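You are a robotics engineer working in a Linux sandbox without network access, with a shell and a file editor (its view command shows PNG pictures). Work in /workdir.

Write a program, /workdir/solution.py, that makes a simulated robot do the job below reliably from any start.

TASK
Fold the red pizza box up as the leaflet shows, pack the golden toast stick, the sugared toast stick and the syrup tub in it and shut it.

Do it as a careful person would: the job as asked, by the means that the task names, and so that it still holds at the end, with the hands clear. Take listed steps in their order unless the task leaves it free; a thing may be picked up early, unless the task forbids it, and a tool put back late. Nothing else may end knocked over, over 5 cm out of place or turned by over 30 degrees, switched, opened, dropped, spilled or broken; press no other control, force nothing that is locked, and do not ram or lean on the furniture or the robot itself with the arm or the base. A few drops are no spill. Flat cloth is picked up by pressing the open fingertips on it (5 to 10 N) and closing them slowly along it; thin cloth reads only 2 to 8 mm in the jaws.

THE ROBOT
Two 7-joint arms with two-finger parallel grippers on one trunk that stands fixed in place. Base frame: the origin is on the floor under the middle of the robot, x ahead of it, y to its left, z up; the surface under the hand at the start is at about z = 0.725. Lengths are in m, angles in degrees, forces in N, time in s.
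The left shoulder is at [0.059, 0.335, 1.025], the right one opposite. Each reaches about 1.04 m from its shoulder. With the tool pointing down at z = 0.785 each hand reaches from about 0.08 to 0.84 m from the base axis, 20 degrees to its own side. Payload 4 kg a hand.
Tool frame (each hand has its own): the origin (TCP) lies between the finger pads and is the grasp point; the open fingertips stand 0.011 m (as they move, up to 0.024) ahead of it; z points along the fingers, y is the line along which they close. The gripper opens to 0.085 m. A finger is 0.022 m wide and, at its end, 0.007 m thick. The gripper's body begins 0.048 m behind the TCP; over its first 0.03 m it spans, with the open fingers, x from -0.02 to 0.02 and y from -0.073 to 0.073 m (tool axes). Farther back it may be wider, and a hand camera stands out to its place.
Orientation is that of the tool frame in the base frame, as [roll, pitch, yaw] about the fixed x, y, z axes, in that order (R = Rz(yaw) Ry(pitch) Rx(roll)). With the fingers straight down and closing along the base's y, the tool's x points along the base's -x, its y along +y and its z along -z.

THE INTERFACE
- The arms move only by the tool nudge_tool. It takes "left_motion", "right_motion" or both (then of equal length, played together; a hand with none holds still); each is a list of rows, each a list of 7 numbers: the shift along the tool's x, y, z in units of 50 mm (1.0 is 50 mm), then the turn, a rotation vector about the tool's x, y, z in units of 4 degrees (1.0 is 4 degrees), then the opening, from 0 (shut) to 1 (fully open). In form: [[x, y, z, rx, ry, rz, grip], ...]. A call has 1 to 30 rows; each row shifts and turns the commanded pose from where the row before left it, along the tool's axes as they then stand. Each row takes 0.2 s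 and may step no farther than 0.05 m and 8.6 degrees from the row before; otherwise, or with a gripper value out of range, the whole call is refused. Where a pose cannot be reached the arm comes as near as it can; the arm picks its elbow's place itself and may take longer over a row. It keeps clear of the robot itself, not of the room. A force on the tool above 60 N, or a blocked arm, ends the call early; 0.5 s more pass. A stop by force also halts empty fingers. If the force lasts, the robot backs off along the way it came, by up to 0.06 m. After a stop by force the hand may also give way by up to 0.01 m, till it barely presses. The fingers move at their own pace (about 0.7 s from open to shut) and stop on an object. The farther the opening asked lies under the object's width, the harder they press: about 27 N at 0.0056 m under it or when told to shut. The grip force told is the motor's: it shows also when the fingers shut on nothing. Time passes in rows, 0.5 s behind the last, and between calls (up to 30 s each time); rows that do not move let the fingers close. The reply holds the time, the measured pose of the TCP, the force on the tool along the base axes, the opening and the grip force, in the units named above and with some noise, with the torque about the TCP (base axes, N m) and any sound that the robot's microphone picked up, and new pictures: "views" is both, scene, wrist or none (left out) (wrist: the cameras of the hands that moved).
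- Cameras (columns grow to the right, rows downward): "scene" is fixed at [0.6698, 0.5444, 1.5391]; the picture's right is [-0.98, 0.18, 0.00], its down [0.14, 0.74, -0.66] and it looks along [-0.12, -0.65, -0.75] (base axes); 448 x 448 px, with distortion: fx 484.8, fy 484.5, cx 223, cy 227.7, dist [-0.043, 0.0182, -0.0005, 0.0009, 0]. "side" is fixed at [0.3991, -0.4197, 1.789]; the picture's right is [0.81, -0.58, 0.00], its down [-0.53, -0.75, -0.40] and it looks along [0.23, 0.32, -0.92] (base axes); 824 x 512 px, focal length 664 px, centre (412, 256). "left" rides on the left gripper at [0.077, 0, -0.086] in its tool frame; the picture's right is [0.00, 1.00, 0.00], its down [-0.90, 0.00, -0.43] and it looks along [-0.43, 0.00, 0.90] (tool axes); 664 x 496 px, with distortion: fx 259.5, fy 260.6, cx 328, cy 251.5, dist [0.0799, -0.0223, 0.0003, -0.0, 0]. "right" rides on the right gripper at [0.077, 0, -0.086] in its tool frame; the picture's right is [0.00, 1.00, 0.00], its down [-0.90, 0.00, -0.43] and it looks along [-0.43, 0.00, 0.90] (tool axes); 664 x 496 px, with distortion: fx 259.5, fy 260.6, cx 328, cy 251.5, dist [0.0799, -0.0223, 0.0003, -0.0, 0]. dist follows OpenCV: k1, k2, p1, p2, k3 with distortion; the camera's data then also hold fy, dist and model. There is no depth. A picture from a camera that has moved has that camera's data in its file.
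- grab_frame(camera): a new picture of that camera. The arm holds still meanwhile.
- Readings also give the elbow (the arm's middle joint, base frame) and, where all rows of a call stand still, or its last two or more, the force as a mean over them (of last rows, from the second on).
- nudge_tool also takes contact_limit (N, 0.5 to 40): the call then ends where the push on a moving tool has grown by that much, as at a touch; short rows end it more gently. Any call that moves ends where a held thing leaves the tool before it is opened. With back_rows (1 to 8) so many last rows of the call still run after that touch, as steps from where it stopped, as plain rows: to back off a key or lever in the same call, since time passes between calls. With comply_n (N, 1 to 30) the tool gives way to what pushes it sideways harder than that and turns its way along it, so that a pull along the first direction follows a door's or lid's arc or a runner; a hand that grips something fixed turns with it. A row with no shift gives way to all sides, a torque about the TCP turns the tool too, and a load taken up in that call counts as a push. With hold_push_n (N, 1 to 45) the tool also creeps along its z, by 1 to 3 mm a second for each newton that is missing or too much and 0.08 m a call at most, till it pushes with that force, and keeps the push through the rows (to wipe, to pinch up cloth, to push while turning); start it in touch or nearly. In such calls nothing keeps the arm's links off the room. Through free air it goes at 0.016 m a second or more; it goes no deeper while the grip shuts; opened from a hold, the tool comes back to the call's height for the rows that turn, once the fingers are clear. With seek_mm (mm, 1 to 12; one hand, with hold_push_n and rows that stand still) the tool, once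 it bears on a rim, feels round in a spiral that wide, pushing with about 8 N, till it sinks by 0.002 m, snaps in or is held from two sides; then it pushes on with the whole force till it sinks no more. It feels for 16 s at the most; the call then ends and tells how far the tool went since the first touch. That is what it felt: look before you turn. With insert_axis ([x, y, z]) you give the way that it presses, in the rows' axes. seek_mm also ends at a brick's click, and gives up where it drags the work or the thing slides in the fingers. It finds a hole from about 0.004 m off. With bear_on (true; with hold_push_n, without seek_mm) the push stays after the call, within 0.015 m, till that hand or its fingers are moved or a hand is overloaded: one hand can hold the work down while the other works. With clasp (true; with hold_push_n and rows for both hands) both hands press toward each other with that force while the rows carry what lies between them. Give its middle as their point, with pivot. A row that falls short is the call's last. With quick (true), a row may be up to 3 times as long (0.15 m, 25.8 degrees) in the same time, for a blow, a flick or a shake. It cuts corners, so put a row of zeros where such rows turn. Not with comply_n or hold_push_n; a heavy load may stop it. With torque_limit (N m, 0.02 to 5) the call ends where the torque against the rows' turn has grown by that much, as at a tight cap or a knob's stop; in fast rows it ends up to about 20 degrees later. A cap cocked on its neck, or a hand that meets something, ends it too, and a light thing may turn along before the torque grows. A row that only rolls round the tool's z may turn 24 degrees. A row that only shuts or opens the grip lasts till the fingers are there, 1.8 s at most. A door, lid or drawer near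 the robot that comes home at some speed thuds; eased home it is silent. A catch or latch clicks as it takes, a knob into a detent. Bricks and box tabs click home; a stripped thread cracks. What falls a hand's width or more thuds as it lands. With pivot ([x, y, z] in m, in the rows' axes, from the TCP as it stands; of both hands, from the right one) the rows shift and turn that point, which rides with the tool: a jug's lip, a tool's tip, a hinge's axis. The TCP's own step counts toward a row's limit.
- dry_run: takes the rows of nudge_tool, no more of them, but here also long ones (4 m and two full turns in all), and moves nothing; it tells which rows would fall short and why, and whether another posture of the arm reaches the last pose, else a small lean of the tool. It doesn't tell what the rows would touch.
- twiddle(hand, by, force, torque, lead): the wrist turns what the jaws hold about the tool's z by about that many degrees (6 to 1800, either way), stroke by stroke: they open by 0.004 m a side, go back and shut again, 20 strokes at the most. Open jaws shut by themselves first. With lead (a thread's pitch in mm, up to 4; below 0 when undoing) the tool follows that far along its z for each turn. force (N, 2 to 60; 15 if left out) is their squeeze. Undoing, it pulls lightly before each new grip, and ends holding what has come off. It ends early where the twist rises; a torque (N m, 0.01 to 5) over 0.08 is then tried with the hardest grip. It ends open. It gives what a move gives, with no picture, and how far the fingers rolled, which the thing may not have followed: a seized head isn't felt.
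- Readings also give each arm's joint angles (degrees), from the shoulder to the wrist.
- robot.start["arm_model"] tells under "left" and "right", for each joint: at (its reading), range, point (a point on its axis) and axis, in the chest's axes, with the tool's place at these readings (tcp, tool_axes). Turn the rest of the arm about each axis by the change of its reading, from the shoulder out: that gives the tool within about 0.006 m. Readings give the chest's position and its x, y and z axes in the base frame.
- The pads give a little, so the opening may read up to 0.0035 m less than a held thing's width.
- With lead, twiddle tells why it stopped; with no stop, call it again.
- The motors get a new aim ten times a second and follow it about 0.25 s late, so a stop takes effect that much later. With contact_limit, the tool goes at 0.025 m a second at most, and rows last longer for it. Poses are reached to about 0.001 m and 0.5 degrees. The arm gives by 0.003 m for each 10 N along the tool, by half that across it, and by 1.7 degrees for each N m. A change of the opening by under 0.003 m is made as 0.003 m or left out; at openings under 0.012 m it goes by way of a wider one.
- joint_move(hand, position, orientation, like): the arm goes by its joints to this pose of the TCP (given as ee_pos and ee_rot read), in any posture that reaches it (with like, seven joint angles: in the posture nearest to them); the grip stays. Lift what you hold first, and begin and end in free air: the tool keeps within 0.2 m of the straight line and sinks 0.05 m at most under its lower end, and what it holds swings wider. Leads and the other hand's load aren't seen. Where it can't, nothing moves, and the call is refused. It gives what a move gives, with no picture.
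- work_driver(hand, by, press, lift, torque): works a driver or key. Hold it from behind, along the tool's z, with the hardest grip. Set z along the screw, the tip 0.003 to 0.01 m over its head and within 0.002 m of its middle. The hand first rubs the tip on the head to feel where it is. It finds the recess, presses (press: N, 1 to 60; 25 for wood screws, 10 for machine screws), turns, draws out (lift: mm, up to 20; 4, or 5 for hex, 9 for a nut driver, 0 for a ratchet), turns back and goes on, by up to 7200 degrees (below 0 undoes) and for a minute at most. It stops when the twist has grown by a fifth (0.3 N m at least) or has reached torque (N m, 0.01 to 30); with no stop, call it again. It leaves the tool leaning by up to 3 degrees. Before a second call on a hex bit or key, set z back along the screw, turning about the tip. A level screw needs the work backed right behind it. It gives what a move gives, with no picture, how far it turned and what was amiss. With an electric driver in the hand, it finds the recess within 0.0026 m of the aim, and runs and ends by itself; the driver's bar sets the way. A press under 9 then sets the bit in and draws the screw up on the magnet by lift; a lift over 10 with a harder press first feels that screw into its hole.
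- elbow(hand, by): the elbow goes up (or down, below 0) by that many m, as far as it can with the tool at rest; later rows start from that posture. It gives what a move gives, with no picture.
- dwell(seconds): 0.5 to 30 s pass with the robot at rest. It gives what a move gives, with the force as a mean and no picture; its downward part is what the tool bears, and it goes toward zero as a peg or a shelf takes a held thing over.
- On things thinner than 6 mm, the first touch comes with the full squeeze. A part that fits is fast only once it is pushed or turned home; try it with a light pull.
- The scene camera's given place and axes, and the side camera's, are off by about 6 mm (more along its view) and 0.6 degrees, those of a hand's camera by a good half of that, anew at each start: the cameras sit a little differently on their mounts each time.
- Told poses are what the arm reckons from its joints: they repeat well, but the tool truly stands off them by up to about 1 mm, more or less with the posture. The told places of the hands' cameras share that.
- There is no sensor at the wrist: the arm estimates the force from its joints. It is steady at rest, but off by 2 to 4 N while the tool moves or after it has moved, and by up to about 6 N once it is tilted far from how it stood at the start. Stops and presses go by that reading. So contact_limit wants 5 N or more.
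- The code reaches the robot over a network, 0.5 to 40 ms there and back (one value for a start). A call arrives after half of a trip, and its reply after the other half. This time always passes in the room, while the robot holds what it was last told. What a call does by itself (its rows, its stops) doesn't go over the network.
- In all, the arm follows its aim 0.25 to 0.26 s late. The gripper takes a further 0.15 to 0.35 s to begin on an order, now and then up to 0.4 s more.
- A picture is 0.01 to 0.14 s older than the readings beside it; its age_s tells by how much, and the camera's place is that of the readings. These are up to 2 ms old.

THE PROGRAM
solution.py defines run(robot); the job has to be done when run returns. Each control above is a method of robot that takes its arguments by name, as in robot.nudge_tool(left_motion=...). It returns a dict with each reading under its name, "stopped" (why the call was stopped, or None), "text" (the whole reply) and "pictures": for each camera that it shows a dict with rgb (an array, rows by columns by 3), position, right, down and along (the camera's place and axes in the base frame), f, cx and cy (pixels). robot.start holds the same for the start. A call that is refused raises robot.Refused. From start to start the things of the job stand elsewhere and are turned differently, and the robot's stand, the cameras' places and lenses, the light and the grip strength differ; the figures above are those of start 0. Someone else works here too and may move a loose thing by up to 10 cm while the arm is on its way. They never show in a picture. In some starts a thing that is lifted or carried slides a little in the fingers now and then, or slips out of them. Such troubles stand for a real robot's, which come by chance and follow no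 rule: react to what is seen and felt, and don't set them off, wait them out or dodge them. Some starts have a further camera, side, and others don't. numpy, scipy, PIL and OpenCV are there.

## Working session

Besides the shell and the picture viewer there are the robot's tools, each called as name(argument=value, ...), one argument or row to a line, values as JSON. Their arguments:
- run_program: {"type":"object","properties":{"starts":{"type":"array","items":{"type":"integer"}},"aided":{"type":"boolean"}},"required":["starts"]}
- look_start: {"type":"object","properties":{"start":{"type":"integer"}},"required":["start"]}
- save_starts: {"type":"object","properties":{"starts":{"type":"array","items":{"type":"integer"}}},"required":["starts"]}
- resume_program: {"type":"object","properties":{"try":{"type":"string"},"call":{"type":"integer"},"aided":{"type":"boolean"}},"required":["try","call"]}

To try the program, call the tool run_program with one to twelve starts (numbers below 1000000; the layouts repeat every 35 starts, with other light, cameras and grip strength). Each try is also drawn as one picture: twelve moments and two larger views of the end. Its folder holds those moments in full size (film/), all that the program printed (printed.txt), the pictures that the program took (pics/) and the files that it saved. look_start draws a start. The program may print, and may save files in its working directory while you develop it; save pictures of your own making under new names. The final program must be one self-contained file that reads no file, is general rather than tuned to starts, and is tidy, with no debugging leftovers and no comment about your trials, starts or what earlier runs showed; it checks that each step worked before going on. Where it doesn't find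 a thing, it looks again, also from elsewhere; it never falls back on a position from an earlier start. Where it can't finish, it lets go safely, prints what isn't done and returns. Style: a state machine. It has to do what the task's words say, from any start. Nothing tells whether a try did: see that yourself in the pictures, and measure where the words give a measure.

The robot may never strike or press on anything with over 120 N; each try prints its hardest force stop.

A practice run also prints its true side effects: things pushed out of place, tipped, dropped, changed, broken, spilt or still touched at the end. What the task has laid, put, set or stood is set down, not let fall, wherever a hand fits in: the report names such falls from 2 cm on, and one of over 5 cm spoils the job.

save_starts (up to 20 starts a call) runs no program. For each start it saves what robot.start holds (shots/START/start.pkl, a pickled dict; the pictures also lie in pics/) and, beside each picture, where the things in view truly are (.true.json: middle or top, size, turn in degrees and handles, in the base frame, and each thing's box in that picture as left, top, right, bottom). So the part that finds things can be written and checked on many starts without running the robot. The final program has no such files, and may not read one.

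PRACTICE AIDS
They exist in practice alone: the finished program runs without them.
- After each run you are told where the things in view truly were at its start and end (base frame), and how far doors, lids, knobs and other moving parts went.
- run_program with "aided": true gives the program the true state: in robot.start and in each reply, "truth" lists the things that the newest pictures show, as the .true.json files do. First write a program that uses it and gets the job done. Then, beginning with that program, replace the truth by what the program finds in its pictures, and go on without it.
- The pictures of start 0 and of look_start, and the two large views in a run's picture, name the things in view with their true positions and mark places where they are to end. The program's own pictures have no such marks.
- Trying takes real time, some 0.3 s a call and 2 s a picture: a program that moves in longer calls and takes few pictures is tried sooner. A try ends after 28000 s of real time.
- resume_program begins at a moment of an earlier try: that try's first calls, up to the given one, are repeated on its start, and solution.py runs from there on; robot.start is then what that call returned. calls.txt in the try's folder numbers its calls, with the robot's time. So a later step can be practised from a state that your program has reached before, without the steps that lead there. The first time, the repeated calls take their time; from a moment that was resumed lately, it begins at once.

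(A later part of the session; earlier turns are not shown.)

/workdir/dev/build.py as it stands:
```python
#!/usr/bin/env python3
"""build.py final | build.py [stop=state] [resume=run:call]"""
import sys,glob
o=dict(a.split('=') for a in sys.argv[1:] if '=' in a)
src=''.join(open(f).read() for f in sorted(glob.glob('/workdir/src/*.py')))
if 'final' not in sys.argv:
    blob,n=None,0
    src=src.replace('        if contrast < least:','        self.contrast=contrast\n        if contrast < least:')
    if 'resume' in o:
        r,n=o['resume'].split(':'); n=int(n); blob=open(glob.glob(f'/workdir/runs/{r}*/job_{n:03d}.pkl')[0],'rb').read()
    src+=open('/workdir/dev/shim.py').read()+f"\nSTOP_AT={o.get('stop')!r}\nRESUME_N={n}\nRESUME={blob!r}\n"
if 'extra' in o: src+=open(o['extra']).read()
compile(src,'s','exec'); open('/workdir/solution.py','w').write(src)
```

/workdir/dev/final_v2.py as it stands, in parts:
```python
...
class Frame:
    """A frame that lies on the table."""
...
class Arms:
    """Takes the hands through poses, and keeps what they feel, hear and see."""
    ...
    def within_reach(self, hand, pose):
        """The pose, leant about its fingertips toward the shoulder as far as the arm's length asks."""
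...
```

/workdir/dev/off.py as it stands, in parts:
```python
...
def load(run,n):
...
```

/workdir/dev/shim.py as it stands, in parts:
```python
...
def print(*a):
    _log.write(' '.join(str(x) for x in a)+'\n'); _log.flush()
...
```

run_program(
  starts=[133,134,127,168,130,203],
  aided=true,
)

```text
start 133: the program ran to its end; ended at 758 s after 398 calls; force stops 0; side effects: none; picture: runs/088_start133/film.png
truly, at the start (base frame, m): red pizza box middle [0.7, -0.317, 0.726], turned 175.0 degrees; golden toast stick middle [0.585, 0.035, 0.743], turned 1.0 degrees; red pizza box inside top [0.7, -0.318, 0.728], turned 175.0 degrees; sugared toast stick middle [0.588, 0.095, 0.743], turned -8.0 degrees; syrup tub middle [0.591, 0.16, 0.747], turned -3.0 degrees; red pizza box right side middle [0.598, -0.307, 0.726], turned to -0.0 degrees (shut 90.0, open 0.0); serving slate middle [0.588, 0.1, 0.729], turned -3.0 degrees; red pizza box right back ear middle [0.589, -0.414, 0.726], turned to 0.0 degrees (shut 90.0, open 0.0); purple straw middle [0.72, 0.2, 0.8], turned 0.0 degrees; red pizza box right front ear middle [0.608, -0.2, 0.726], turned to -0.0 degrees (shut 90.0, open 0.0); red pizza box back wall middle [0.691, -0.423, 0.726], turned to -0.0 degrees (shut 90.0, open 0.0); red pizza box right lid wing middle [0.59, -0.52, 0.726], turned to 0.0 degrees (shut 90.0, open 0.0); yellow straw middle [0.77, 0.2, 0.8], turned 0.0 degrees; purple straw cap middle [0.705, 0.27, 0.735], turned -90.0 degrees; red pizza box front wall middle [0.71, -0.21, 0.726], turned to -0.0 degrees (shut 90.0, open 0.0); red pizza box lid middle [0.681, -0.525, 0.726], turned to 0.0 degrees (shut 90.0, open 0.0)
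truly, at the end (base frame, m): red pizza box middle [0.512, -0.128, 0.726], turned 178.0 degrees; golden toast stick middle [0.561, -0.131, 0.738], turned 87.0 degrees; red pizza box inside top [0.512, -0.13, 0.728], turned 178.0 degrees; sugared toast stick middle [0.517, -0.126, 0.738], turned -92.0 degrees; syrup tub middle [0.475, -0.127, 0.742], turned 85.0 degrees; red pizza box lid middle [0.512, -0.135, 0.778], turned to 91.9 degrees (shut 90.0, open 0.0); red pizza box right lid wing middle [0.442, -0.13, 0.758], turned to 95.6 degrees (shut 90.0, open 0.0); red pizza box wall top middle [0.515, -0.05, 0.778], turned to 89.3 degrees (shut 90.0, open 0.0); red pizza box right side middle [0.436, -0.126, 0.752], turned to 89.2 degrees (shut 90.0, open 0.0); red pizza box right back ear middle [0.462, -0.205, 0.752], turned to 89.4 degrees (shut 90.0, open 0.0); red pizza box lid flap middle [0.515, -0.058, 0.757], turned to 87.7 degrees (shut 90.0, open 0.0); red pizza box back wall middle [0.51, -0.211, 0.752], turned to 87.7 degrees (shut 90.0, open 0.0); red pizza box right front ear middle [0.467, -0.048, 0.752], turned to 89.6 degrees (shut 90.0, open 0.0); red pizza box inner wall middle [0.515, -0.054, 0.752], turned to 89.9 degrees (shut 90.0, open 0.0); red pizza box front wall middle [0.515, -0.046, 0.752], turned to 89.4 degrees (shut 90.0, open 0.0); red pizza box left lid wing middle [0.584, -0.134, 0.758], turned to 90.3 degrees (shut 90.0, open 0.0)
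truly, parts that move: red pizza box right side turns from 90 (shut) to 0 (open) degrees: -0 at the start, -0 to 144.9 on the way, 89.2 at the end; red pizza box right back ear turns from 90 (shut) to 0 (open) degrees: 0 at the start, -24.1 to 161.5 on the way, 89.4 at the end; red pizza box right front ear turns from 90 (shut) to 0 (open) degrees: -0 at the start, -24.1 to 153.5 on the way, 89.6 at the end; red pizza box back wall turns from 90 (shut) to 0 (open) degrees: -0 at the start, -1.2 to 90.6 on the way, 87.7 at the end; red pizza box right lid wing turns from 90 (shut) to 0 (open) degrees: 0 at the start, 0 to 163.4 on the way, 95.6 at the end; red pizza box front wall turns from 90 (shut) to 0 (open) degrees: -0 at the start, -0 to 90.6 on the way, 89.4 at the end; red pizza box lid turns from 90 (shut) to 0 (open) degrees: 0 at the start, -0.6 to 91.9 on the way, 91.9 at the end; red pizza box wall top turns from 90 (shut) to 0 (open) degrees: -0 at the start, -0 to 91 on the way, 89.3 at the end
DONE None

start 134: the program ran to its end; ended at 712 s after 387 calls; force stops 0; side effects: none; picture: runs/088_start134/film.png
truly, at the start (base frame, m): red pizza box middle [0.573, -0.261, 0.726], turned 118.0 degrees; golden toast stick middle [0.65, 0.071, 0.743], turned 70.0 degrees; red pizza box inside top [0.571, -0.262, 0.728], turned 118.0 degrees; sugared toast stick middle [0.596, 0.096, 0.743], turned 61.0 degrees; syrup tub middle [0.536, 0.123, 0.747], turned 66.0 degrees; purple straw middle [0.57, 0.25, 0.8], turned 0.0 degrees; yellow straw middle [0.62, 0.25, 0.8], turned 0.0 degrees; green straw middle [0.67, 0.25, 0.8], turned 0.0 degrees; red pizza box back wall middle [0.478, -0.311, 0.726], turned to -0.0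 degrees (shut 90.0, open 0.0); red pizza box right back ear middle [0.431, -0.221, 0.726], turned to 0.0 degrees (shut 90.0, open 0.0); straw holder middle [0.62, 0.25, 0.741], turned 0.0 degrees; red pizza box right side middle [0.525, -0.171, 0.726], turned to -0.0 degrees (shut 90.0, open 0.0); purple straw cap middle [0.555, 0.32, 0.735], turned -90.0 degrees; serving slate middle [0.591, 0.098, 0.729], turned 66.0 degrees; red pizza box lid middle [0.388, -0.359, 0.726], turned to 0.0 degrees (shut 90.0, open 0.0); red pizza box right lid wing middle [0.342, -0.28, 0.726], turned to 0.0 degrees (shut 90.0, open 0.0)
truly, at the end (base frame, m): red pizza box middle [0.511, -0.078, 0.726], turned 178.0 degrees; golden toast stick middle [0.56, -0.081, 0.738], turned 87.0 degrees; red pizza box inside top [0.511, -0.08, 0.728], turned 178.0 degrees; sugared toast stick middle [0.516, -0.077, 0.738], turned 88.0 degrees; syrup tub middle [0.473, -0.078, 0.742], turned 154.0 degrees; red pizza box lid middle [0.511, -0.084, 0.778], turned to 91.5 degrees (shut 90.0, open 0.0); purple straw middle [0.57, 0.25, 0.8], turned 0.0 degrees; red pizza box right lid wing middle [0.442, -0.079, 0.758], turned to 96.7 degrees (shut 90.0, open 0.0); red pizza box wall top middle [0.514, 0.001, 0.778], turned to 88.4 degrees (shut 90.0, open 0.0); red pizza box right side middle [0.435, -0.075, 0.752], turned to 89.2 degrees (shut 90.0, open 0.0); red pizza box right back ear middle [0.461, -0.155, 0.752], turned to 89.5 degrees (shut 90.0, open 0.0); red pizza box lid flap middle [0.514, -0.007, 0.757], turned to 88.3 degrees (shut 90.0, open 0.0); red pizza box right front ear middle [0.467, 0.002, 0.752], turned to 89.6 degrees (shut 90.0, open 0.0); red pizza box back wall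 middle [0.509, -0.16, 0.752], turned to 88.3 degrees (shut 90.0, open 0.0); yellow straw middle [0.62, 0.25, 0.8], turned 0.0 degrees; red pizza box inner wall middle [0.514, -0.003, 0.752], turned to 90.8 degrees (shut 90.0, open 0.0)
truly, parts that move: red pizza box back wall turns from 90 (shut) to 0 (open) degrees: -0 at the start, -1.2 to 90.5 on the way, 88.3 at the end; red pizza box right back ear turns from 90 (shut) to 0 (open) degrees: 0 at the start, -22.3 to 156.4 on the way, 89.5 at the end; red pizza box right side turns from 90 (shut) to 0 (open) degrees: -0 at the start, -0 to 144.3 on the way, 89.2 at the end; red pizza box lid turns from 90 (shut) to 0 (open) degrees: 0 at the start, -1.5 to 91.5 on the way, 91.5 at the end; red pizza box right lid wing turns from 90 (shut) to 0 (open) degrees: 0 at the start, 0 to 165.4 on the way, 96.7 at the end; red pizza box left back ear turns from 90 (shut) to 0 (open) degrees: 0 at the start, -15 to 152 on the way, 89.5 at the end; red pizza box left side turns from 90 (shut) to 0 (open) degrees: -0 at the start, -0 to 141.8 on the way, 89.6 at the end; red pizza box left lid wing turns from 90 (shut) to 0 (open) degrees: 0 at the start, 0 to 162.2 on the way, 90.1 at the end
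DONE None

start 127: the program ran to its end; ended at 741 s after 387 calls; force stops 0; side effects: none; picture: runs/088_start127/film.png
truly, at the start (base frame, m): red pizza box middle [0.661, -0.177, 0.726], turned 158.0 degrees; golden toast stick middle [0.487, 0.059, 0.743], turned 40.0 degrees; red pizza box inside top [0.661, -0.178, 0.728], turned 158.0 degrees; sugared toast stick middle [0.451, 0.107, 0.743], turned 31.0 degrees; syrup tub middle [0.413, 0.159, 0.747], turned 36.0 degrees; purple straw middle [0.62, 0.35, 0.8], turned 0.0 degrees; serving slate middle [0.448, 0.111, 0.729], turned 36.0 degrees; yellow straw middle [0.67, 0.35, 0.8], turned 0.0 degrees; red pizza box right back ear middle [0.527, -0.238, 0.726], turned to 0.0 degrees (shut 90.0, open 0.0); red pizza box right side middle [0.566, -0.139, 0.726], turned to -0.0 degrees (shut 90.0, open 0.0); green straw middle [0.72, 0.35, 0.8], turned 0.0 degrees; red pizza box back wall middle [0.621, -0.276, 0.726], turned to -0.0 degrees (shut 90.0, open 0.0); red pizza box right lid wing middle [0.497, -0.34, 0.726], turned to 0.0 degrees (shut 90.0, open 0.0); straw holder middle [0.67, 0.35, 0.741], turned 0.0 degrees; purple straw cap middle [0.605, 0.42, 0.735], turned -90.0 degrees; red pizza box lid middle [0.583, -0.371, 0.726], turned to 0.0 degrees (shut 90.0, open 0.0)
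truly, at the end (base frame, m): red pizza box middle [0.515, -0.131, 0.726], turned 178.0 degrees; golden toast stick middle [0.562, -0.133, 0.738], turned 86.0 degrees; red pizza box inside top [0.515, -0.133, 0.728], turned 178.0 degrees; sugared toast stick middle [0.518, -0.131, 0.738], turned 87.0 degrees; syrup tub middle [0.475, -0.131, 0.742], turned 124.0 degrees; red pizza box lid middle [0.515, -0.137, 0.778], turned to 91.3 degrees (shut 90.0, open 0.0); red pizza box right lid wing middle [0.445, -0.132, 0.758], turned to 96.8 degrees (shut 90.0, open 0.0); red pizza box wall top middle [0.517, -0.052, 0.778], turned to 88.0 degrees (shut 90.0, open 0.0); red pizza box right side middle [0.438, -0.129, 0.752], turned to 89.2 degrees (shut 90.0, open 0.0); serving slate middle [0.448, 0.111, 0.729], turned 36.0 degrees; red pizza box right back ear middle [0.465, -0.208, 0.752], turned to 89.5 degrees (shut 90.0, open 0.0); red pizza box lid flap middle [0.517, -0.06, 0.757], turned to 88.6 degrees (shut 90.0, open 0.0); red pizza box right front ear middle [0.47, -0.051, 0.752], turned to 89.6 degrees (shut 90.0, open 0.0); red pizza box back wall middle [0.513, -0.213, 0.752], turned to 88.7 degrees (shut 90.0, open 0.0); red pizza box inner wall middle [0.517, -0.056, 0.753], turned to 91.2 degrees (shut 90.0, open 0.0); red pizza box front wall middle [0.517, -0.049, 0.752], turned to 89.4 degrees (shut 90.0, open 0.0)
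truly, parts that move: red pizza box right back ear turns from 90 (shut) to 0 (open) degrees: 0 at the start, -26.5 to 162.8 on the way, 89.5 at the end; red pizza box right side turns from 90 (shut) to 0 (open) degrees: -0 at the start, -0 to 145.8 on the way, 89.2 at the end; red pizza box back wall turns from 90 (shut) to 0 (open) degrees: -0 at the start, -1.4 to 90.6 on the way, 88.7 at the end; red pizza box right lid wing turns from 90 (shut) to 0 (open) degrees: 0 at the start, 0 to 165.4 on the way, 96.8 at the end; red pizza box lid turns from 90 (shut) to 0 (open) degrees: 0 at the start, -0.2 to 91.3 on the way, 91.3 at the end; red pizza box right front ear turns from 90 (shut) to 0 (open) degrees: -0 at the start, -26.5 to 153.9 on the way, 89.6 at the end; red pizza box left back ear turns from 90 (shut) to 0 (open) degrees: 0 at the start, -13.8 to 146.6 on the way, 89.5 at the end; red pizza box left side turns from 90 (shut) to 0 (open) degrees: -0 at the start, -0 to 141.3 on the way, 89.2 at the end
DONE None

start 168: the program ran to its end; ended at 743 s after 397 calls; force stops 0; side effects: none; picture: runs/088_start168/film.png
truly, at the start (base frame, m): red pizza box middle [0.7, -0.317, 0.726], turned 175.0 degrees; golden toast stick middle [0.585, 0.035, 0.743], turned 1.0 degrees; red pizza box inside top [0.7, -0.318, 0.728], turned 175.0 degrees; sugared toast stick middle [0.588, 0.095, 0.743], turned -8.0 degrees; syrup tub middle [0.591, 0.16, 0.747], turned -3.0 degrees; serving slate middle [0.588, 0.1, 0.729], turned -3.0 degrees; purple straw middle [0.72, 0.2, 0.8], turned 0.0 degrees; yellow straw middle [0.77, 0.2, 0.8], turned 0.0 degrees; red pizza box right side middle [0.598, -0.307, 0.726], turned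 to -0.0 degrees (shut 90.0, open 0.0); red pizza box right back ear middle [0.589, -0.414, 0.726], turned to 0.0 degrees (shut 90.0, open 0.0); purple straw cap middle [0.705, 0.27, 0.735], turned -90.0 degrees; straw holder middle [0.77, 0.2, 0.741], turned 0.0 degrees; green straw middle [0.82, 0.2, 0.8], turned 0.0 degrees; purple beaker lid middle [0.675, 0.355, 0.735], turned -90.0 degrees; red pizza box right front ear middle [0.608, -0.2, 0.726], turned to -0.0 degrees (shut 90.0, open 0.0); red pizza box right lid wing middle [0.59, -0.52, 0.726], turned to 0.0 degrees (shut 90.0, open 0.0)
truly, at the end (base frame, m): red pizza box middle [0.512, -0.13, 0.726], turned 179.0 degrees; golden toast stick middle [0.562, -0.134, 0.738], turned 87.0 degrees; red pizza box inside top [0.512, -0.131, 0.728], turned 179.0 degrees; sugared toast stick middle [0.519, -0.128, 0.738], turned -92.0 degrees; syrup tub middle [0.474, -0.129, 0.742], turned 85.0 degrees; red pizza box lid middle [0.512, -0.137, 0.778], turned to 92.4 degrees (shut 90.0, open 0.0); red pizza box right lid wing middle [0.442, -0.132, 0.758], turned to 96.3 degrees (shut 90.0, open 0.0); red pizza box wall top middle [0.514, -0.051, 0.778], turned to 89.9 degrees (shut 90.0, open 0.0); red pizza box right side middle [0.435, -0.128, 0.752], turned to 89.3 degrees (shut 90.0, open 0.0); red pizza box right back ear middle [0.462, -0.207, 0.752], turned to 89.5 degrees (shut 90.0, open 0.0); red pizza box lid flap middle [0.514, -0.059, 0.757], turned to 87.3 degrees (shut 90.0, open 0.0); red pizza box right front ear middle [0.467, -0.05, 0.752], turned to 89.6 degrees (shut 90.0, open 0.0); red pizza box back wall middle [0.51, -0.212, 0.752], turned to 87.5 degrees (shut 90.0, open 0.0); red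 pizza box inner wall middle [0.514, -0.055, 0.752], turned to 89.3 degrees (shut 90.0, open 0.0); red pizza box front wall middle [0.514, -0.048, 0.752], turned to 89.4 degrees (shut 90.0, open 0.0); red pizza box left lid wing middle [0.584, -0.135, 0.758], turned to 91.0 degrees (shut 90.0, open 0.0)
truly, parts that move: red pizza box right side turns from 90 (shut) to 0 (open) degrees: -0 at the start, -0 to 145.6 on the way, 89.3 at the end; red pizza box right back ear turns from 90 (shut) to 0 (open) degrees: 0 at the start, -25.9 to 161.4 on the way, 89.5 at the end; red pizza box right front ear turns from 90 (shut) to 0 (open) degrees: -0 at the start, -26 to 154.3 on the way, 89.6 at the end; red pizza box right lid wing turns from 90 (shut) to 0 (open) degrees: 0 at the start, 0 to 165 on the way, 96.3 at the end; red pizza box back wall turns from 90 (shut) to 0 (open) degrees: -0 at the start, -1.4 to 90.6 on the way, 87.5 at the end; red pizza box front wall turns from 90 (shut) to 0 (open) degrees: -0 at the start, -0.1 to 90.6 on the way, 89.4 at the end; red pizza box wall top turns from 90 (shut) to 0 (open) degrees: -0 at the start, -0 to 91.7 on the way, 89.9 at the end; red pizza box inner wall turns from 90 (shut) to 0 (open) degrees: 0 at the start, 0 to 122.3 on the way, 89.3 at the end
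DONE None

start 130: the program ran to its end; ended at 734 s after 386 calls; force stops 0; side effects: none; picture: runs/088_start130/film.png
truly, at the start (base frame, m): red pizza box middle [0.529, -0.072, 0.726], turned 75.0 degrees; golden toast stick middle [0.835, 0.09, 0.743], turned 86.0 degrees; red pizza box inside top [0.527, -0.072, 0.728], turned 75.0 degrees; sugared toast stick middle [0.776, 0.098, 0.743], turned 77.0 degrees; syrup tub middle [0.712, 0.108, 0.747], turned 82.0 degrees; purple straw middle [0.67, 0.25, 0.8], turned 0.0 degrees; yellow straw middle [0.72, 0.25, 0.8], turned 0.0 degrees; purple straw cap middle [0.655, 0.32, 0.735], turned -90.0 degrees; purple beaker lid middle [0.625, 0.405, 0.735], turned -90.0 degrees; red pizza box left side middle [0.502, -0.171, 0.726], turned to -0.0 degrees (shut 90.0, open 0.0); green straw middle [0.77, 0.25, 0.8], turned 0.0 degrees; straw holder middle [0.72, 0.25, 0.741], turned 0.0 degrees; red pizza box left front ear middle [0.605, -0.199, 0.726], turned to -0.0 degrees (shut 90.0, open 0.0); green straw cap middle [0.72, 0.32, 0.735], turned -90.0 degrees; red pizza box left back ear middle [0.399, -0.142, 0.726], turned to 0.0 degrees (shut 90.0, open 0.0); green beaker lid middle [0.625, 0.5, 0.735], turned -90.0 degrees
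truly, at the end (base frame, m): red pizza box middle [0.511, -0.064, 0.726], turned 179.0 degrees; golden toast stick middle [0.559, -0.067, 0.738], turned 88.0 degrees; red pizza box inside top [0.511, -0.066, 0.728], turned 179.0 degrees; sugared toast stick middle [0.515, -0.063, 0.738], turned 89.0 degrees; syrup tub middle [0.472, -0.064, 0.742], turned 170.0 degrees; red pizza box lid middle [0.511, -0.071, 0.779], turned to 91.6 degrees (shut 90.0, open 0.0); red pizza box right lid wing middle [0.441, -0.067, 0.759], turned to 96.7 degrees (shut 90.0, open 0.0); red pizza box wall top middle [0.512, 0.014, 0.778], turned to 86.0 degrees (shut 90.0, open 0.0); red pizza box right side middle [0.434, -0.063, 0.752], turned to 89.2 degrees (shut 90.0, open 0.0); red pizza box lid flap middle [0.512, 0.006, 0.759], turned to 88.0 degrees (shut 90.0, open 0.0); red pizza box right back ear middle [0.461, -0.142, 0.752], turned to 89.4 degrees (shut 90.0, open 0.0); red pizza box right front ear middle [0.465, 0.015, 0.752], turned to 89.6 degrees (shut 90.0, open 0.0); red pizza box back wall middle [0.509, -0.147, 0.752], turned to 87.5 degrees (shut 90.0, open 0.0); red pizza box inner wall middle [0.512, 0.01, 0.753], turned to 93.2 degrees (shut 90.0, open 0.0); red pizza box front wall middle [0.512, 0.018, 0.752], turned to 89.4 degrees (shut 90.0, open 0.0); red pizza box left lid wing middle [0.583, -0.069, 0.759], turned to 90.8 degrees (shut 90.0, open 0.0)
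truly, parts that move: red pizza box left side turns from 90 (shut) to 0 (open) degrees: -0 at the start, -0 to 143 on the way, 89.2 at the end; red pizza box left front ear turns from 90 (shut) to 0 (open) degrees: -0 at the start, -18.7 to 151.8 on the way, 89.6 at the end; red pizza box left back ear turns from 90 (shut) to 0 (open) degrees: 0 at the start, -18.6 to 150 on the way, 89.4 at the end; red pizza box front wall turns from 90 (shut) to 0 (open) degrees: -0 at the start, -0 to 90.7 on the way, 89.4 at the end; red pizza box right back ear turns from 90 (shut) to 0 (open) degrees: 0 at the start, -20.3 to 159.2 on the way, 89.4 at the end; red pizza box right lid wing turns from 90 (shut) to 0 (open) degrees: 0 at the start, 0 to 165.3 on the way, 96.7 at the end; red pizza box back wall turns from 90 (shut) to 0 (open) degrees: -0 at the start, -1.5 to 90.5 on the way, 87.5 at the end; red pizza box right side turns from 90 (shut) to 0 (open) degrees: -0 at the start, -0 to 143.6 on the way, 89.2 at the end
DONE None

start 203: the program ran to its end; ended at 748 s after 400 calls; force stops 0; side effects: none; picture: runs/088_start203/film.png
truly, at the start (base frame, m): red pizza box middle [0.7, -0.317, 0.726], turned 175.0 degrees; golden toast stick middle [0.585, 0.035, 0.743], turned 1.0 degrees; red pizza box inside top [0.7, -0.318, 0.728], turned 175.0 degrees; sugared toast stick middle [0.588, 0.095, 0.743], turned -8.0 degrees; syrup tub middle [0.591, 0.16, 0.747], turned -3.0 degrees; serving slate middle [0.588, 0.1, 0.729], turned -3.0 degrees; red pizza box right side middle [0.598, -0.307, 0.726], turned to -0.0 degrees (shut 90.0, open 0.0); purple straw middle [0.72, 0.2, 0.8], turned 0.0 degrees; red pizza box right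 back ear middle [0.589, -0.414, 0.726], turned to 0.0 degrees (shut 90.0, open 0.0); red pizza box right front ear middle [0.608, -0.2, 0.726], turned to -0.0 degrees (shut 90.0, open 0.0); yellow straw middle [0.77, 0.2, 0.8], turned 0.0 degrees; red pizza box right lid wing middle [0.59, -0.52, 0.726], turned to 0.0 degrees (shut 90.0, open 0.0); red pizza box back wall middle [0.691, -0.423, 0.726], turned to -0.0 degrees (shut 90.0, open 0.0); purple straw cap middle [0.705, 0.27, 0.735], turned -90.0 degrees; red pizza box front wall middle [0.71, -0.21, 0.726], turned to -0.0 degrees (shut 90.0, open 0.0); red pizza box wall top middle [0.712, -0.181, 0.726], turned to -0.0 degrees (shut 90.0, open 0.0)
truly, at the end (base frame, m): red pizza box middle [0.512, -0.122, 0.726], turned 178.0 degrees; golden toast stick middle [0.562, -0.127, 0.738], turned 87.0 degrees; red pizza box inside top [0.512, -0.123, 0.728], turned 178.0 degrees; sugared toast stick middle [0.518, -0.12, 0.738], turned -92.0 degrees; syrup tub middle [0.475, -0.122, 0.742], turned 85.0 degrees; red pizza box lid middle [0.512, -0.129, 0.778], turned to 92.2 degrees (shut 90.0, open 0.0); red pizza box right lid wing middle [0.442, -0.123, 0.758], turned to 95.2 degrees (shut 90.0, open 0.0); red pizza box wall top middle [0.514, -0.043, 0.778], turned to 88.2 degrees (shut 90.0, open 0.0); red pizza box right side middle [0.435, -0.119, 0.752], turned to 89.2 degrees (shut 90.0, open 0.0); red pizza box right back ear middle [0.462, -0.199, 0.752], turned to 89.5 degrees (shut 90.0, open 0.0); red pizza box lid flap middle [0.514, -0.051, 0.757], turned to 87.5 degrees (shut 90.0, open 0.0); red pizza box back wall middle [0.51, -0.204, 0.752], turned to 87.5 degrees (shut 90.0, open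 0.0); red pizza box right front ear middle [0.467, -0.042, 0.752], turned to 89.6 degrees (shut 90.0, open 0.0); red pizza box inner wall middle [0.514, -0.047, 0.753], turned to 91.0 degrees (shut 90.0, open 0.0); red pizza box front wall middle [0.514, -0.04, 0.752], turned to 89.4 degrees (shut 90.0, open 0.0); red pizza box left lid wing middle [0.584, -0.127, 0.758], turned to 90.6 degrees (shut 90.0, open 0.0)
truly, parts that move: red pizza box right side turns from 90 (shut) to 0 (open) degrees: -0 at the start, -0 to 144.2 on the way, 89.2 at the end; red pizza box right back ear turns from 90 (shut) to 0 (open) degrees: 0 at the start, -22.2 to 161.6 on the way, 89.5 at the end; red pizza box right front ear turns from 90 (shut) to 0 (open) degrees: -0 at the start, -22.2 to 154.4 on the way, 89.6 at the end; red pizza box right lid wing turns from 90 (shut) to 0 (open) degrees: 0 at the start, 0 to 163.6 on the way, 95.2 at the end; red pizza box back wall turns from 90 (shut) to 0 (open) degrees: -0 at the start, -1.1 to 90.6 on the way, 87.5 at the end; red pizza box front wall turns from 90 (shut) to 0 (open) degrees: -0 at the start, -0 to 90.7 on the way, 89.4 at the end; red pizza box wall top turns from 90 (shut) to 0 (open) degrees: -0 at the start, -0 to 90 on the way, 88.2 at the end; red pizza box inner wall turns from 90 (shut) to 0 (open) degrees: 0 at the start, 0 to 122.8 on the way, 91 at the end
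DONE None
```

```bash
cd /workdir; dev/s 088 | cut -c1-200; for d in runs/088*; do echo -n "$d "; grep 'pick<pack' $d/log.txt | grep -o 'w[0-9]*/[0-9]*' | grep -v '/0' | tr '\n' ' '; grep CAL $d/log.txt | cut -c1-70; done; grep -n "lay<pack\|carry<lay\|pick<pack" runs/088_start168/log.txt | sed 's/||.*//' | cut -c1-110 | head -30
```

```text
--- 088_start127
 surve@0 calib@9
     CAL [(249, 5), (221, 1), (256, 2), (182, 1)] [[3.2, 2.4, -0.9, -0.1, 0.4, -0.0], [1.8, -0.5, -1.5, -0.0, -0.2, -0.4]]
 sides@26 sides@62 sides@97 ears@102 ears@118 ears@137 front@141 front@163 tray@188 lid@193 lid@228 lid@253 lid@278 back@283 back@298 pack@303 pack@323 pack@344 pack@364 shut@364 lid@379 shut@383
     SEE 387 right ok (212, 0) at 516 -134 178.0 err 1.4 -3.1 0.0 BW=92(89) L=86(91) LF=69(89) 2.1s
     DONE None
--- 088_start130
 surve@0 calib@9
     CAL [(208, 0), (208, 2), (222, 2), (233, 3)] [[-1.3, -1.8, -2.1, -0.1, 0.2, 0.1], [1.3, -0.9, -3.4, 0.2, -0.2, -0.1]]
 sides@26 sides@61 sides@97 ears@102 ears@118 ears@137 front@141 front@164 tray@189 lid@194 lid@228 lid@252 lid@277 back@282 back@297 pack@302 pack@322 pack@343 pack@363 shut@363 lid@378 shut@382
     SEE 386 right ok (172, 0) at 512 -63 178.9 err 1.4 0.7 -0.1 BW=85(88) L=93(92) LF=62(88) 2.2s
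     DONE None
--- 088_start133
 surve@0 calib@9
     [15] 31s station<calibrate l [ 308 -437 200] e[ 0 -0 -0] F[-1 -2 1] w85/0 | r [-44 31 170] e[ 0 -1 -0] F[-0 -0 -1] w85/0 Q [-11 65 -45 31 40 91 169] || 700 -317 175
     [18] 33s rise<station l [ 308 -437 200] e[0 0 0] F[-1 -2 1] w85/0 | r [-44 30 170] e[ 0 -0 0] F[-0 -0 -1] w85/0 Q [-11 65 -45 31 40 91 169] || 700 -317 175
     CAL [(260, 3), (231, 2), (250, 2), (251, 0)] [[0.8, -2.0, -2.5, 0.2, 0.2, -0.3], [-3.9, -0.4, -7.7, 0.3, -0.2, -0.5]]
 sides@26 sides@74 sides@109 ears@114 ears@130 ears@149 front@153 front@175 tray@199 lid@204 lid@239 lid@264 lid@289 back@294
     ARM 308 157 [157, 190, 201] [ 311. 111. 1281.9] [ 403.2 -35.3 1019.5] [ 312.2 -116.9 1285.1] [ 583.5 -27.1 1154.5]
 back@309 pack@314 pack@334 pack@355 pack@375 shut@375 lid@390 shut@394
     DONE None
--- 088_start134
 surve@0 calib@9
     CAL [(208, 4), (198, 1), (213, 5), (199, 1)] [[-1.6, 2.2, -1.3, 0.2, -0.0, -0.0], [1.0, 2.1, -0.9, -0.1, 0.2, -0.2]]
 sides@26 sides@63 sides@98 ears@103 ears@119 ears@138 front@142 front@164 tray@188 lid@193 lid@228 lid@253 lid@278 back@283 back@298 pack@303 pack@323 pack@344 pack@364 shut@364 lid@379 shut@383
     DONE None
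--- 088_start168
 surve@0 calib@9
     [15] 31s station<calibrate l [ 310 -442 200] e[ 0 0 -0] F[-1 -1 0] w85/0 | r [-45 31 170] e[-0 0 0] F[ 1 -1 -1] w85/0 Q [-12 66 -47 31 42 92 170] || 700 -317 175
     [18] 33s rise<station l [ 310 -442 200] e[0 0 0] F[-1 -1 0] w85/0 | r [-45 31 170] e[ 0 -0 0] F[ 1 -1 -1] w85/0 Q [-12 66 -47 31 42 92 169] || 700 -317 175
     CAL [(259, 3), (216, 3), (250, 2), (253, 0)] [[0.9, 0.4, -6.4, 0.0, -0.2, -0.1], [1.3, -0.7, 3.1, 0.2, 0.2, -0.3]]
 sides@26 sides@72 sides@108 ears@113 ears@129 ears@148 front@152 front@174 tray@199 lid@204 lid@239 lid@264 lid@289 back@294
     ARM 307 156 [156, 189, 200] [ 311. 111.8 1282.1] [ 401.6 -37.1 1020.3] [ 311. -117.1 1286.9] [ 580.7 -27.1 1153.9]
 back@308 pack@313 pack@333 pack@354 pack@374 shut@374 lid@389 shut@393
     DONE None
--- 088_start203
 surve@0 calib@9
     [15] 30s station<calibrate l [ 306 -438 200] e[ 0 -0 0] F[0 1 1] w85/0 | r [-44 31 170] e[ 0 0 -0] F[-1 1 -0] w85/0 Q [-12 65 -47 33 41 91 169] || 700 -317 175
     [18] 31s rise<station l [ 305 -438 200] e[-0 0 0] F[0 1 1] w85/0 | r [-44 31 170] e[-0 0 0] F[-1 1 -0] w85/0 Q [-12 65 -47 33 41 91 169] || 700 -317 175
     CAL [(251, 3), (224, 3), (244, 1), (251, 0)] [[-0.3, -1.6, -3.2, 0.1, 0.1, -0.1], [-2.1, 1.4, 0.3, 0.2, 0.3, -0.4]]
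 sides@26 sides@73 sides@108 ears@113 ears@129 ears@148 front@152 front@174 tray@198 lid@203 lid@238 lid@263 lid@291 back@296
     ARM 310 157 [157, 193, 202] [ 301.9 106. 1285.9] [ 400.3 -31.1 1019.6] [ 312.9 -117.1 1284. ] [ 583.7 -21.8 1154.9]
 back@311 pack@316 pack@336 pack@357 pack@377 shut@377 lid@392 shut@396
     DONE None
runs/088_start127 w26/9 w26/8 w45/18   CAL [(249, 5), (221, 1), (256, 2), (182, 1)] [[3.2, 2.4, -0.9, -0.1,
runs/088_start130 w28/16 w26/12 w45/17   CAL [(208, 0), (208, 2), (222, 2), (233, 3)] [[-1.3, -1.8, -2.1, -0.
runs/088_start133 w26/8 w26/9 w46/18   CAL [(260, 3), (231, 2), (250, 2), (251, 0)] [[0.8, -2.0, -2.5, 0.2,
runs/088_start134 w26/11 w26/12 w46/22   CAL [(208, 4), (198, 1), (213, 5), (199, 1)] [[-1.6, 2.2, -1.3, 0.2,
runs/088_start168 w26/8 w26/8 w46/19   CAL [(259, 3), (216, 3), (250, 2), (253, 0)] [[0.9, 0.4, -6.4, 0.0, 
runs/088_start203 w26/10 w26/8 w45/16   CAL [(251, 3), (224, 3), (244, 1), (251, 0)] [[-0.3, -1.6, -3.2, 0.1
258: [318] 606s pick<pack l [ -66 -169   74] e[1 1 1] F[ 1 -0  0] w41/0 
260: [321] 607s pick<pack l [ -69 -169   41] e[1 1 0] F[ 0 -1  0] w41/0 
261: [322] 613s pick<pack l [ -69 -169   12] e[0 1 1] F[-1  0  1] w41/0 
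262: [323] 615s pick<pack l [ -69 -169   12] e[0 1 1] F[-1 -0  1] w26/8 
263: [324] 616s carry<lay l [ -69 -170   49] e[ 0 -0  1] F[ 0  1 -2] w26/8 
264: [325] 620s carry<lay l [-28   0  73] e[-0  0  1] F[ 0 -0 -1] w26/7 
266: [328] 624s carry<lay l [-28   0   7] e[0 0 1] F[-2 -1 -0] w26/7 
267: [329] 627s lay<pack l [-27   1 101] e[1 1 1] F[-1  1 -0] w33/0 
276: [338] 638s pick<pack l [ -69 -229   72] e[-1  0 -1] F[2 1 1] w41/0 
278: [341] 639s pick<pack l [ -69 -229   40] e[-0  0 -1] F[-1  0  1] w41/0 
279: [342] 645s pick<pack l [ -68 -229   10] e[ 0  0 -1] F[-1 -1  1] w41/0 
280: [343] 647s pick<pack l [ -69 -229   10] e[-0  0 -1] F[ 0 -2  0] w26/8 
281: [344] 648s carry<lay l [ -69 -229   47] e[-1  0 -1] F[-1 -2 -3] w26/8 
282: [345] 652s carry<lay l [13  0 72] e[-1  0 -0] F[-1 -1 -2] w26/8 
284: [348] 656s carry<lay l [13  0  6] e[-1  0 -0] F[-1 -1  0] w26/8 
285: [349] 657s carry<lay l [-6  0  5] e[-1 -0 -1] F[ 1 -1 -0] w26/8 
286: [350] 660s lay<pack l [ -5   0 100] e[-0  0 -0] F[-1 -1 -1] w33/0 
295: [359] 669s pick<pack l [ -71 -292   73] e[ 0  1 -0] F[ 2 -0 -0] w60/0 
297: [362] 670s pick<pack l [ -71 -293   41] e[-0  0  0] F[-1  0 -0] w60/0 
298: [363] 676s pick<pack l [ -70 -293   10] e[ 0  0 -1] F[-1 -1  1] w60/0 
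299: [364] 678s pick<pack l [ -70 -293   10] e[ 0  0 -1] F[-1 -2 -1] w46/19 
300: [365] 679s carry<lay l [ -70 -293   47] e[ 0  0 -1] F[ 0 -2 -1] w46/19 
301: [366] 684s carry<lay l [37  1 72] e[-0  1  0] F[-2  0  1] w46/19 
303: [369] 687s carry<lay l [38  1  6] e[ 1  1 -0] F[ 1 -1  0] w46/19 
304: [370] 689s lay<pack l [ 37   0 100] e[-0  0 -0] F[ 0 -1 -2] w52/0 
```

```bash
cd /workdir && grep -n "lay<pack\|carry<lay\|pick<pack\|FOOD" runs/088_start130/log.txt | sed 's/||.*//' | cut -c1-120 | head -24; cat > tmp/lean.py <<'E'
exec(open('/workdir/dev/final_v2.py').read())
import pickle
st=pickle.load(open('/workdir/shots/200/start.pkl','rb'))
class R: start=st
a=Arms(R)
for p in ((835,90),(776,98),(742,112),(731,132),(728,124),(702,221),(860,60),(900,90)):
    pose=Frame(*p,270).pose((0,0,11),0,width=41); q=a.within_reach('left',pose); print(p,np.linalg.norm(q.lean).round(),q.R[2].round(2))
E
python3 tmp/lean.py
```

```text
245:  FOOD 306 golden toast stick [100  60] True c=0.50 floor 8.0 [836.4  91.1] err 1.4 1.1 -0.2 z 18
246: [307] 599s pick<pack l [-321 -163   83] e[1 1 0] F[-1  0  0] w41/0 
247:  FOOD 309 golden toast stick (14, 14) True c=0.42 floor 8.0 [836.9  92.8] err 1.9 2.8 -1.2 z 18
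248: [310] 600s pick<pack l [-324 -164   54] e[-1  1  4] F[-1 -2  2] w41/0 
249: [311] 606s pick<pack l [-322 -165   21] e[1 0 1] F[ 0 -1  0] w41/0 
250: [312] 608s pick<pack l [-321 -165   19] e[ 1 -0  2] F[ 1 -0  3] w28/16 
251: [313] 609s carry<lay l [-321 -165   55] e[ 2 -0  1] F[-1 -1  0] w28/15 
252: [314] 612s carry<lay l [-27   0  73] e[1 0 1] F[-0  0 -0] w28/15 
254: [317] 616s carry<lay l [-27   1  11] e[1 1 4] F[-1 -0  5] w26/8 
255: [318] 619s lay<pack l [-27  -0 102] e[ 1 -0  2] F[ 0 -1 -1] w33/0 
259:  FOOD 322 golden toast stick (66, 66) True c=0.52 floor 3.0 [538.9 -65.5] err 1.9 2.5 0.3 z 13
263:  FOOD 326 sugared toast stick [100  60] True c=0.56 floor 8.0 [776.8  99.5] err 0.8 1.5 -0.4 z 18
264: [327] 629s pick<pack l [-263 -167   80] e[-1  1  3] F[-1 -1  0] w41/0 
265:  FOOD 329 sugared toast stick (14, 14) True c=0.58 floor 8.0 [776.5  99.2] err 0.5 1.2 -0.3 z 18
266: [330] 630s pick<pack l [-263 -167   47] e[-1  1  2] F[-0 -2  2] w41/0 
267: [331] 636s pick<pack l [-261 -167   14] e[ 1  1 -1] F[-0 -0  1] w41/0 
268: [332] 638s pick<pack l [-261 -168   14] e[ 1  1 -0] F[ 0 -0  3] w26/12 
269: [333] 639s carry<lay l [-261 -167   50] e[ 1  1 -1] F[-0 -1 -0] w26/11 
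270: [334] 643s carry<lay l [16  1 72] e[2 1 0] F[-0 -0 -1] w26/10 
272: [337] 646s carry<lay l [15  1  7] e[1 1 1] F[ 0 -2  2] w26/10 
273: [338] 648s carry<lay l [-4  0  7] e[1 0 1] F[ 0 -2  1] w26/10 
274: [339] 650s lay<pack l [ -4   1 100] e[ 1  1 -0] F[ 0 -1 -1] w33/0 
278:  FOOD 343 sugared toast stick (66, 66) True c=1.11 floor 3.0 [515.4 -63.7] err 1.4 0.3 -0.1 z 13
282:  FOOD 347 syrup tub [100  60] True c=0.54 floor 8.0 [712.4 109.1] err 0.4 1.1 88.0 z 22
(835, 90) 18.0 [ 0.09 -0.29 -0.95]
(776, 98) 8.0 [ 0.04 -0.13 -0.99]
(742, 112) 1.0 [ 0.01 -0.02 -1.  ]
(731, 132) 0.0 [ 0.  0. -1.]
(728, 124) 0.0 [ 0.  0. -1.]
(702, 221) 0.0 [ 0.  0. -1.]
(860, 60) 24.0 [ 0.13 -0.38 -0.91]
(900, 90) 30.0 [ 0.14 -0.48 -0.87]
```

```bash
cd /workdir && python3 dev/build.py final && cp solution.py dev/final_v3.py && diff dev/final_v2.py solution.py; awk 'length>120' solution.py | wc -l
```

```text
514,516c514,520
<     """The food in packing order, each with its gentle grip and its berth along the box's x."""
<     return [Food('golden toast stick', 94, 27, golden=True, seen_at=12, grip=25, berth=-28),
<             Food('sugared toast stick', 94, 27, golden=False, seen_at=17, grip=25, berth=14, push=-19),
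---
>     """The food in packing order, each with its grip and its berth along the box's x.
> 
>     Jaws that stall with next to no force drive on hard, so each grip lies well under the thing's width,
>     though not so far as to dent it.
>     """
>     return [Food('golden toast stick', 94, 27, golden=True, seen_at=12, grip=23, berth=-28),
>             Food('sugared toast stick', 94, 27, golden=False, seen_at=17, grip=23, berth=14, push=-19),
524c528
< OPEN, WRIST, REACH = 85.0, 309, 716
---
> OPEN, WRIST, REACH, EASY_REACH = 85.0, 309, 716, 790
575a580,584
>     def lookout(self, hand, place, camera):
>         """The open hand over this place, or as near to it as the arm reaches with ease."""
>         way = (place - self.shoulder[hand]) * (1, 1, 0)
>         return ROOM.pose(place - way * max(0, 1 - EASY_REACH / np.linalg.norm(way)), camera, width=OPEN)
> 
755c764
<             self.arms.station(right=ROOM.pose(spot + shift, camera, width=OPEN))
---
>             self.arms.station(right=self.arms.lookout('right', spot + shift, camera))
933c942
<             arms.station(**{hand: ROOM.pose(spot + (x, y, 0), camera, width=OPEN)})
---
>             arms.station(**{hand: arms.lookout(hand, spot + (x, y, 0), camera)})
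1169c1178
<         self.arms.station(right=ROOM.pose(card.frame.origin + (-45, 0, 240 - TABLE), 0, width=OPEN))
---
>         self.arms.station(right=self.arms.lookout('right', card.frame.origin + (-45, 0, 240 - TABLE), 0))
1198c1207
<             self.arms.station(left=ROOM.pose(centre.origin + (x, y, z - TABLE), camera, width=OPEN))
---
>             self.arms.station(left=self.arms.lookout('left', centre.origin + (x, y, z - TABLE), camera))
1223c1232
<         """Look once more from close by, then close on the thing by steps, so that it is held but not dented."""
---
>         """Look once more from close by, go down softly and close on the thing till the fingers hold it."""
1229,1231c1238,1240
<         arms.move('left', [self.grasp(food, 3, wide)], step=2, contact_limit=30 if perched else 6)
<         for width in range(food.grip, food.grip - 9, -1):
<             arms.move('left', [self.grasp(food, 3, width + 4)] * 3 + [self.grasp(food, 3, width)] * 5)
---
>         arms.move('left', [self.grasp(food, 3, wide)], step=1.2, contact_limit=30 if perched else 6)
>         for width in food.grip - np.array([0, 0, 3, 3, 6, 6]):
>             arms.move('left', [self.grasp(food, 3, width)] * 6)
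0
```

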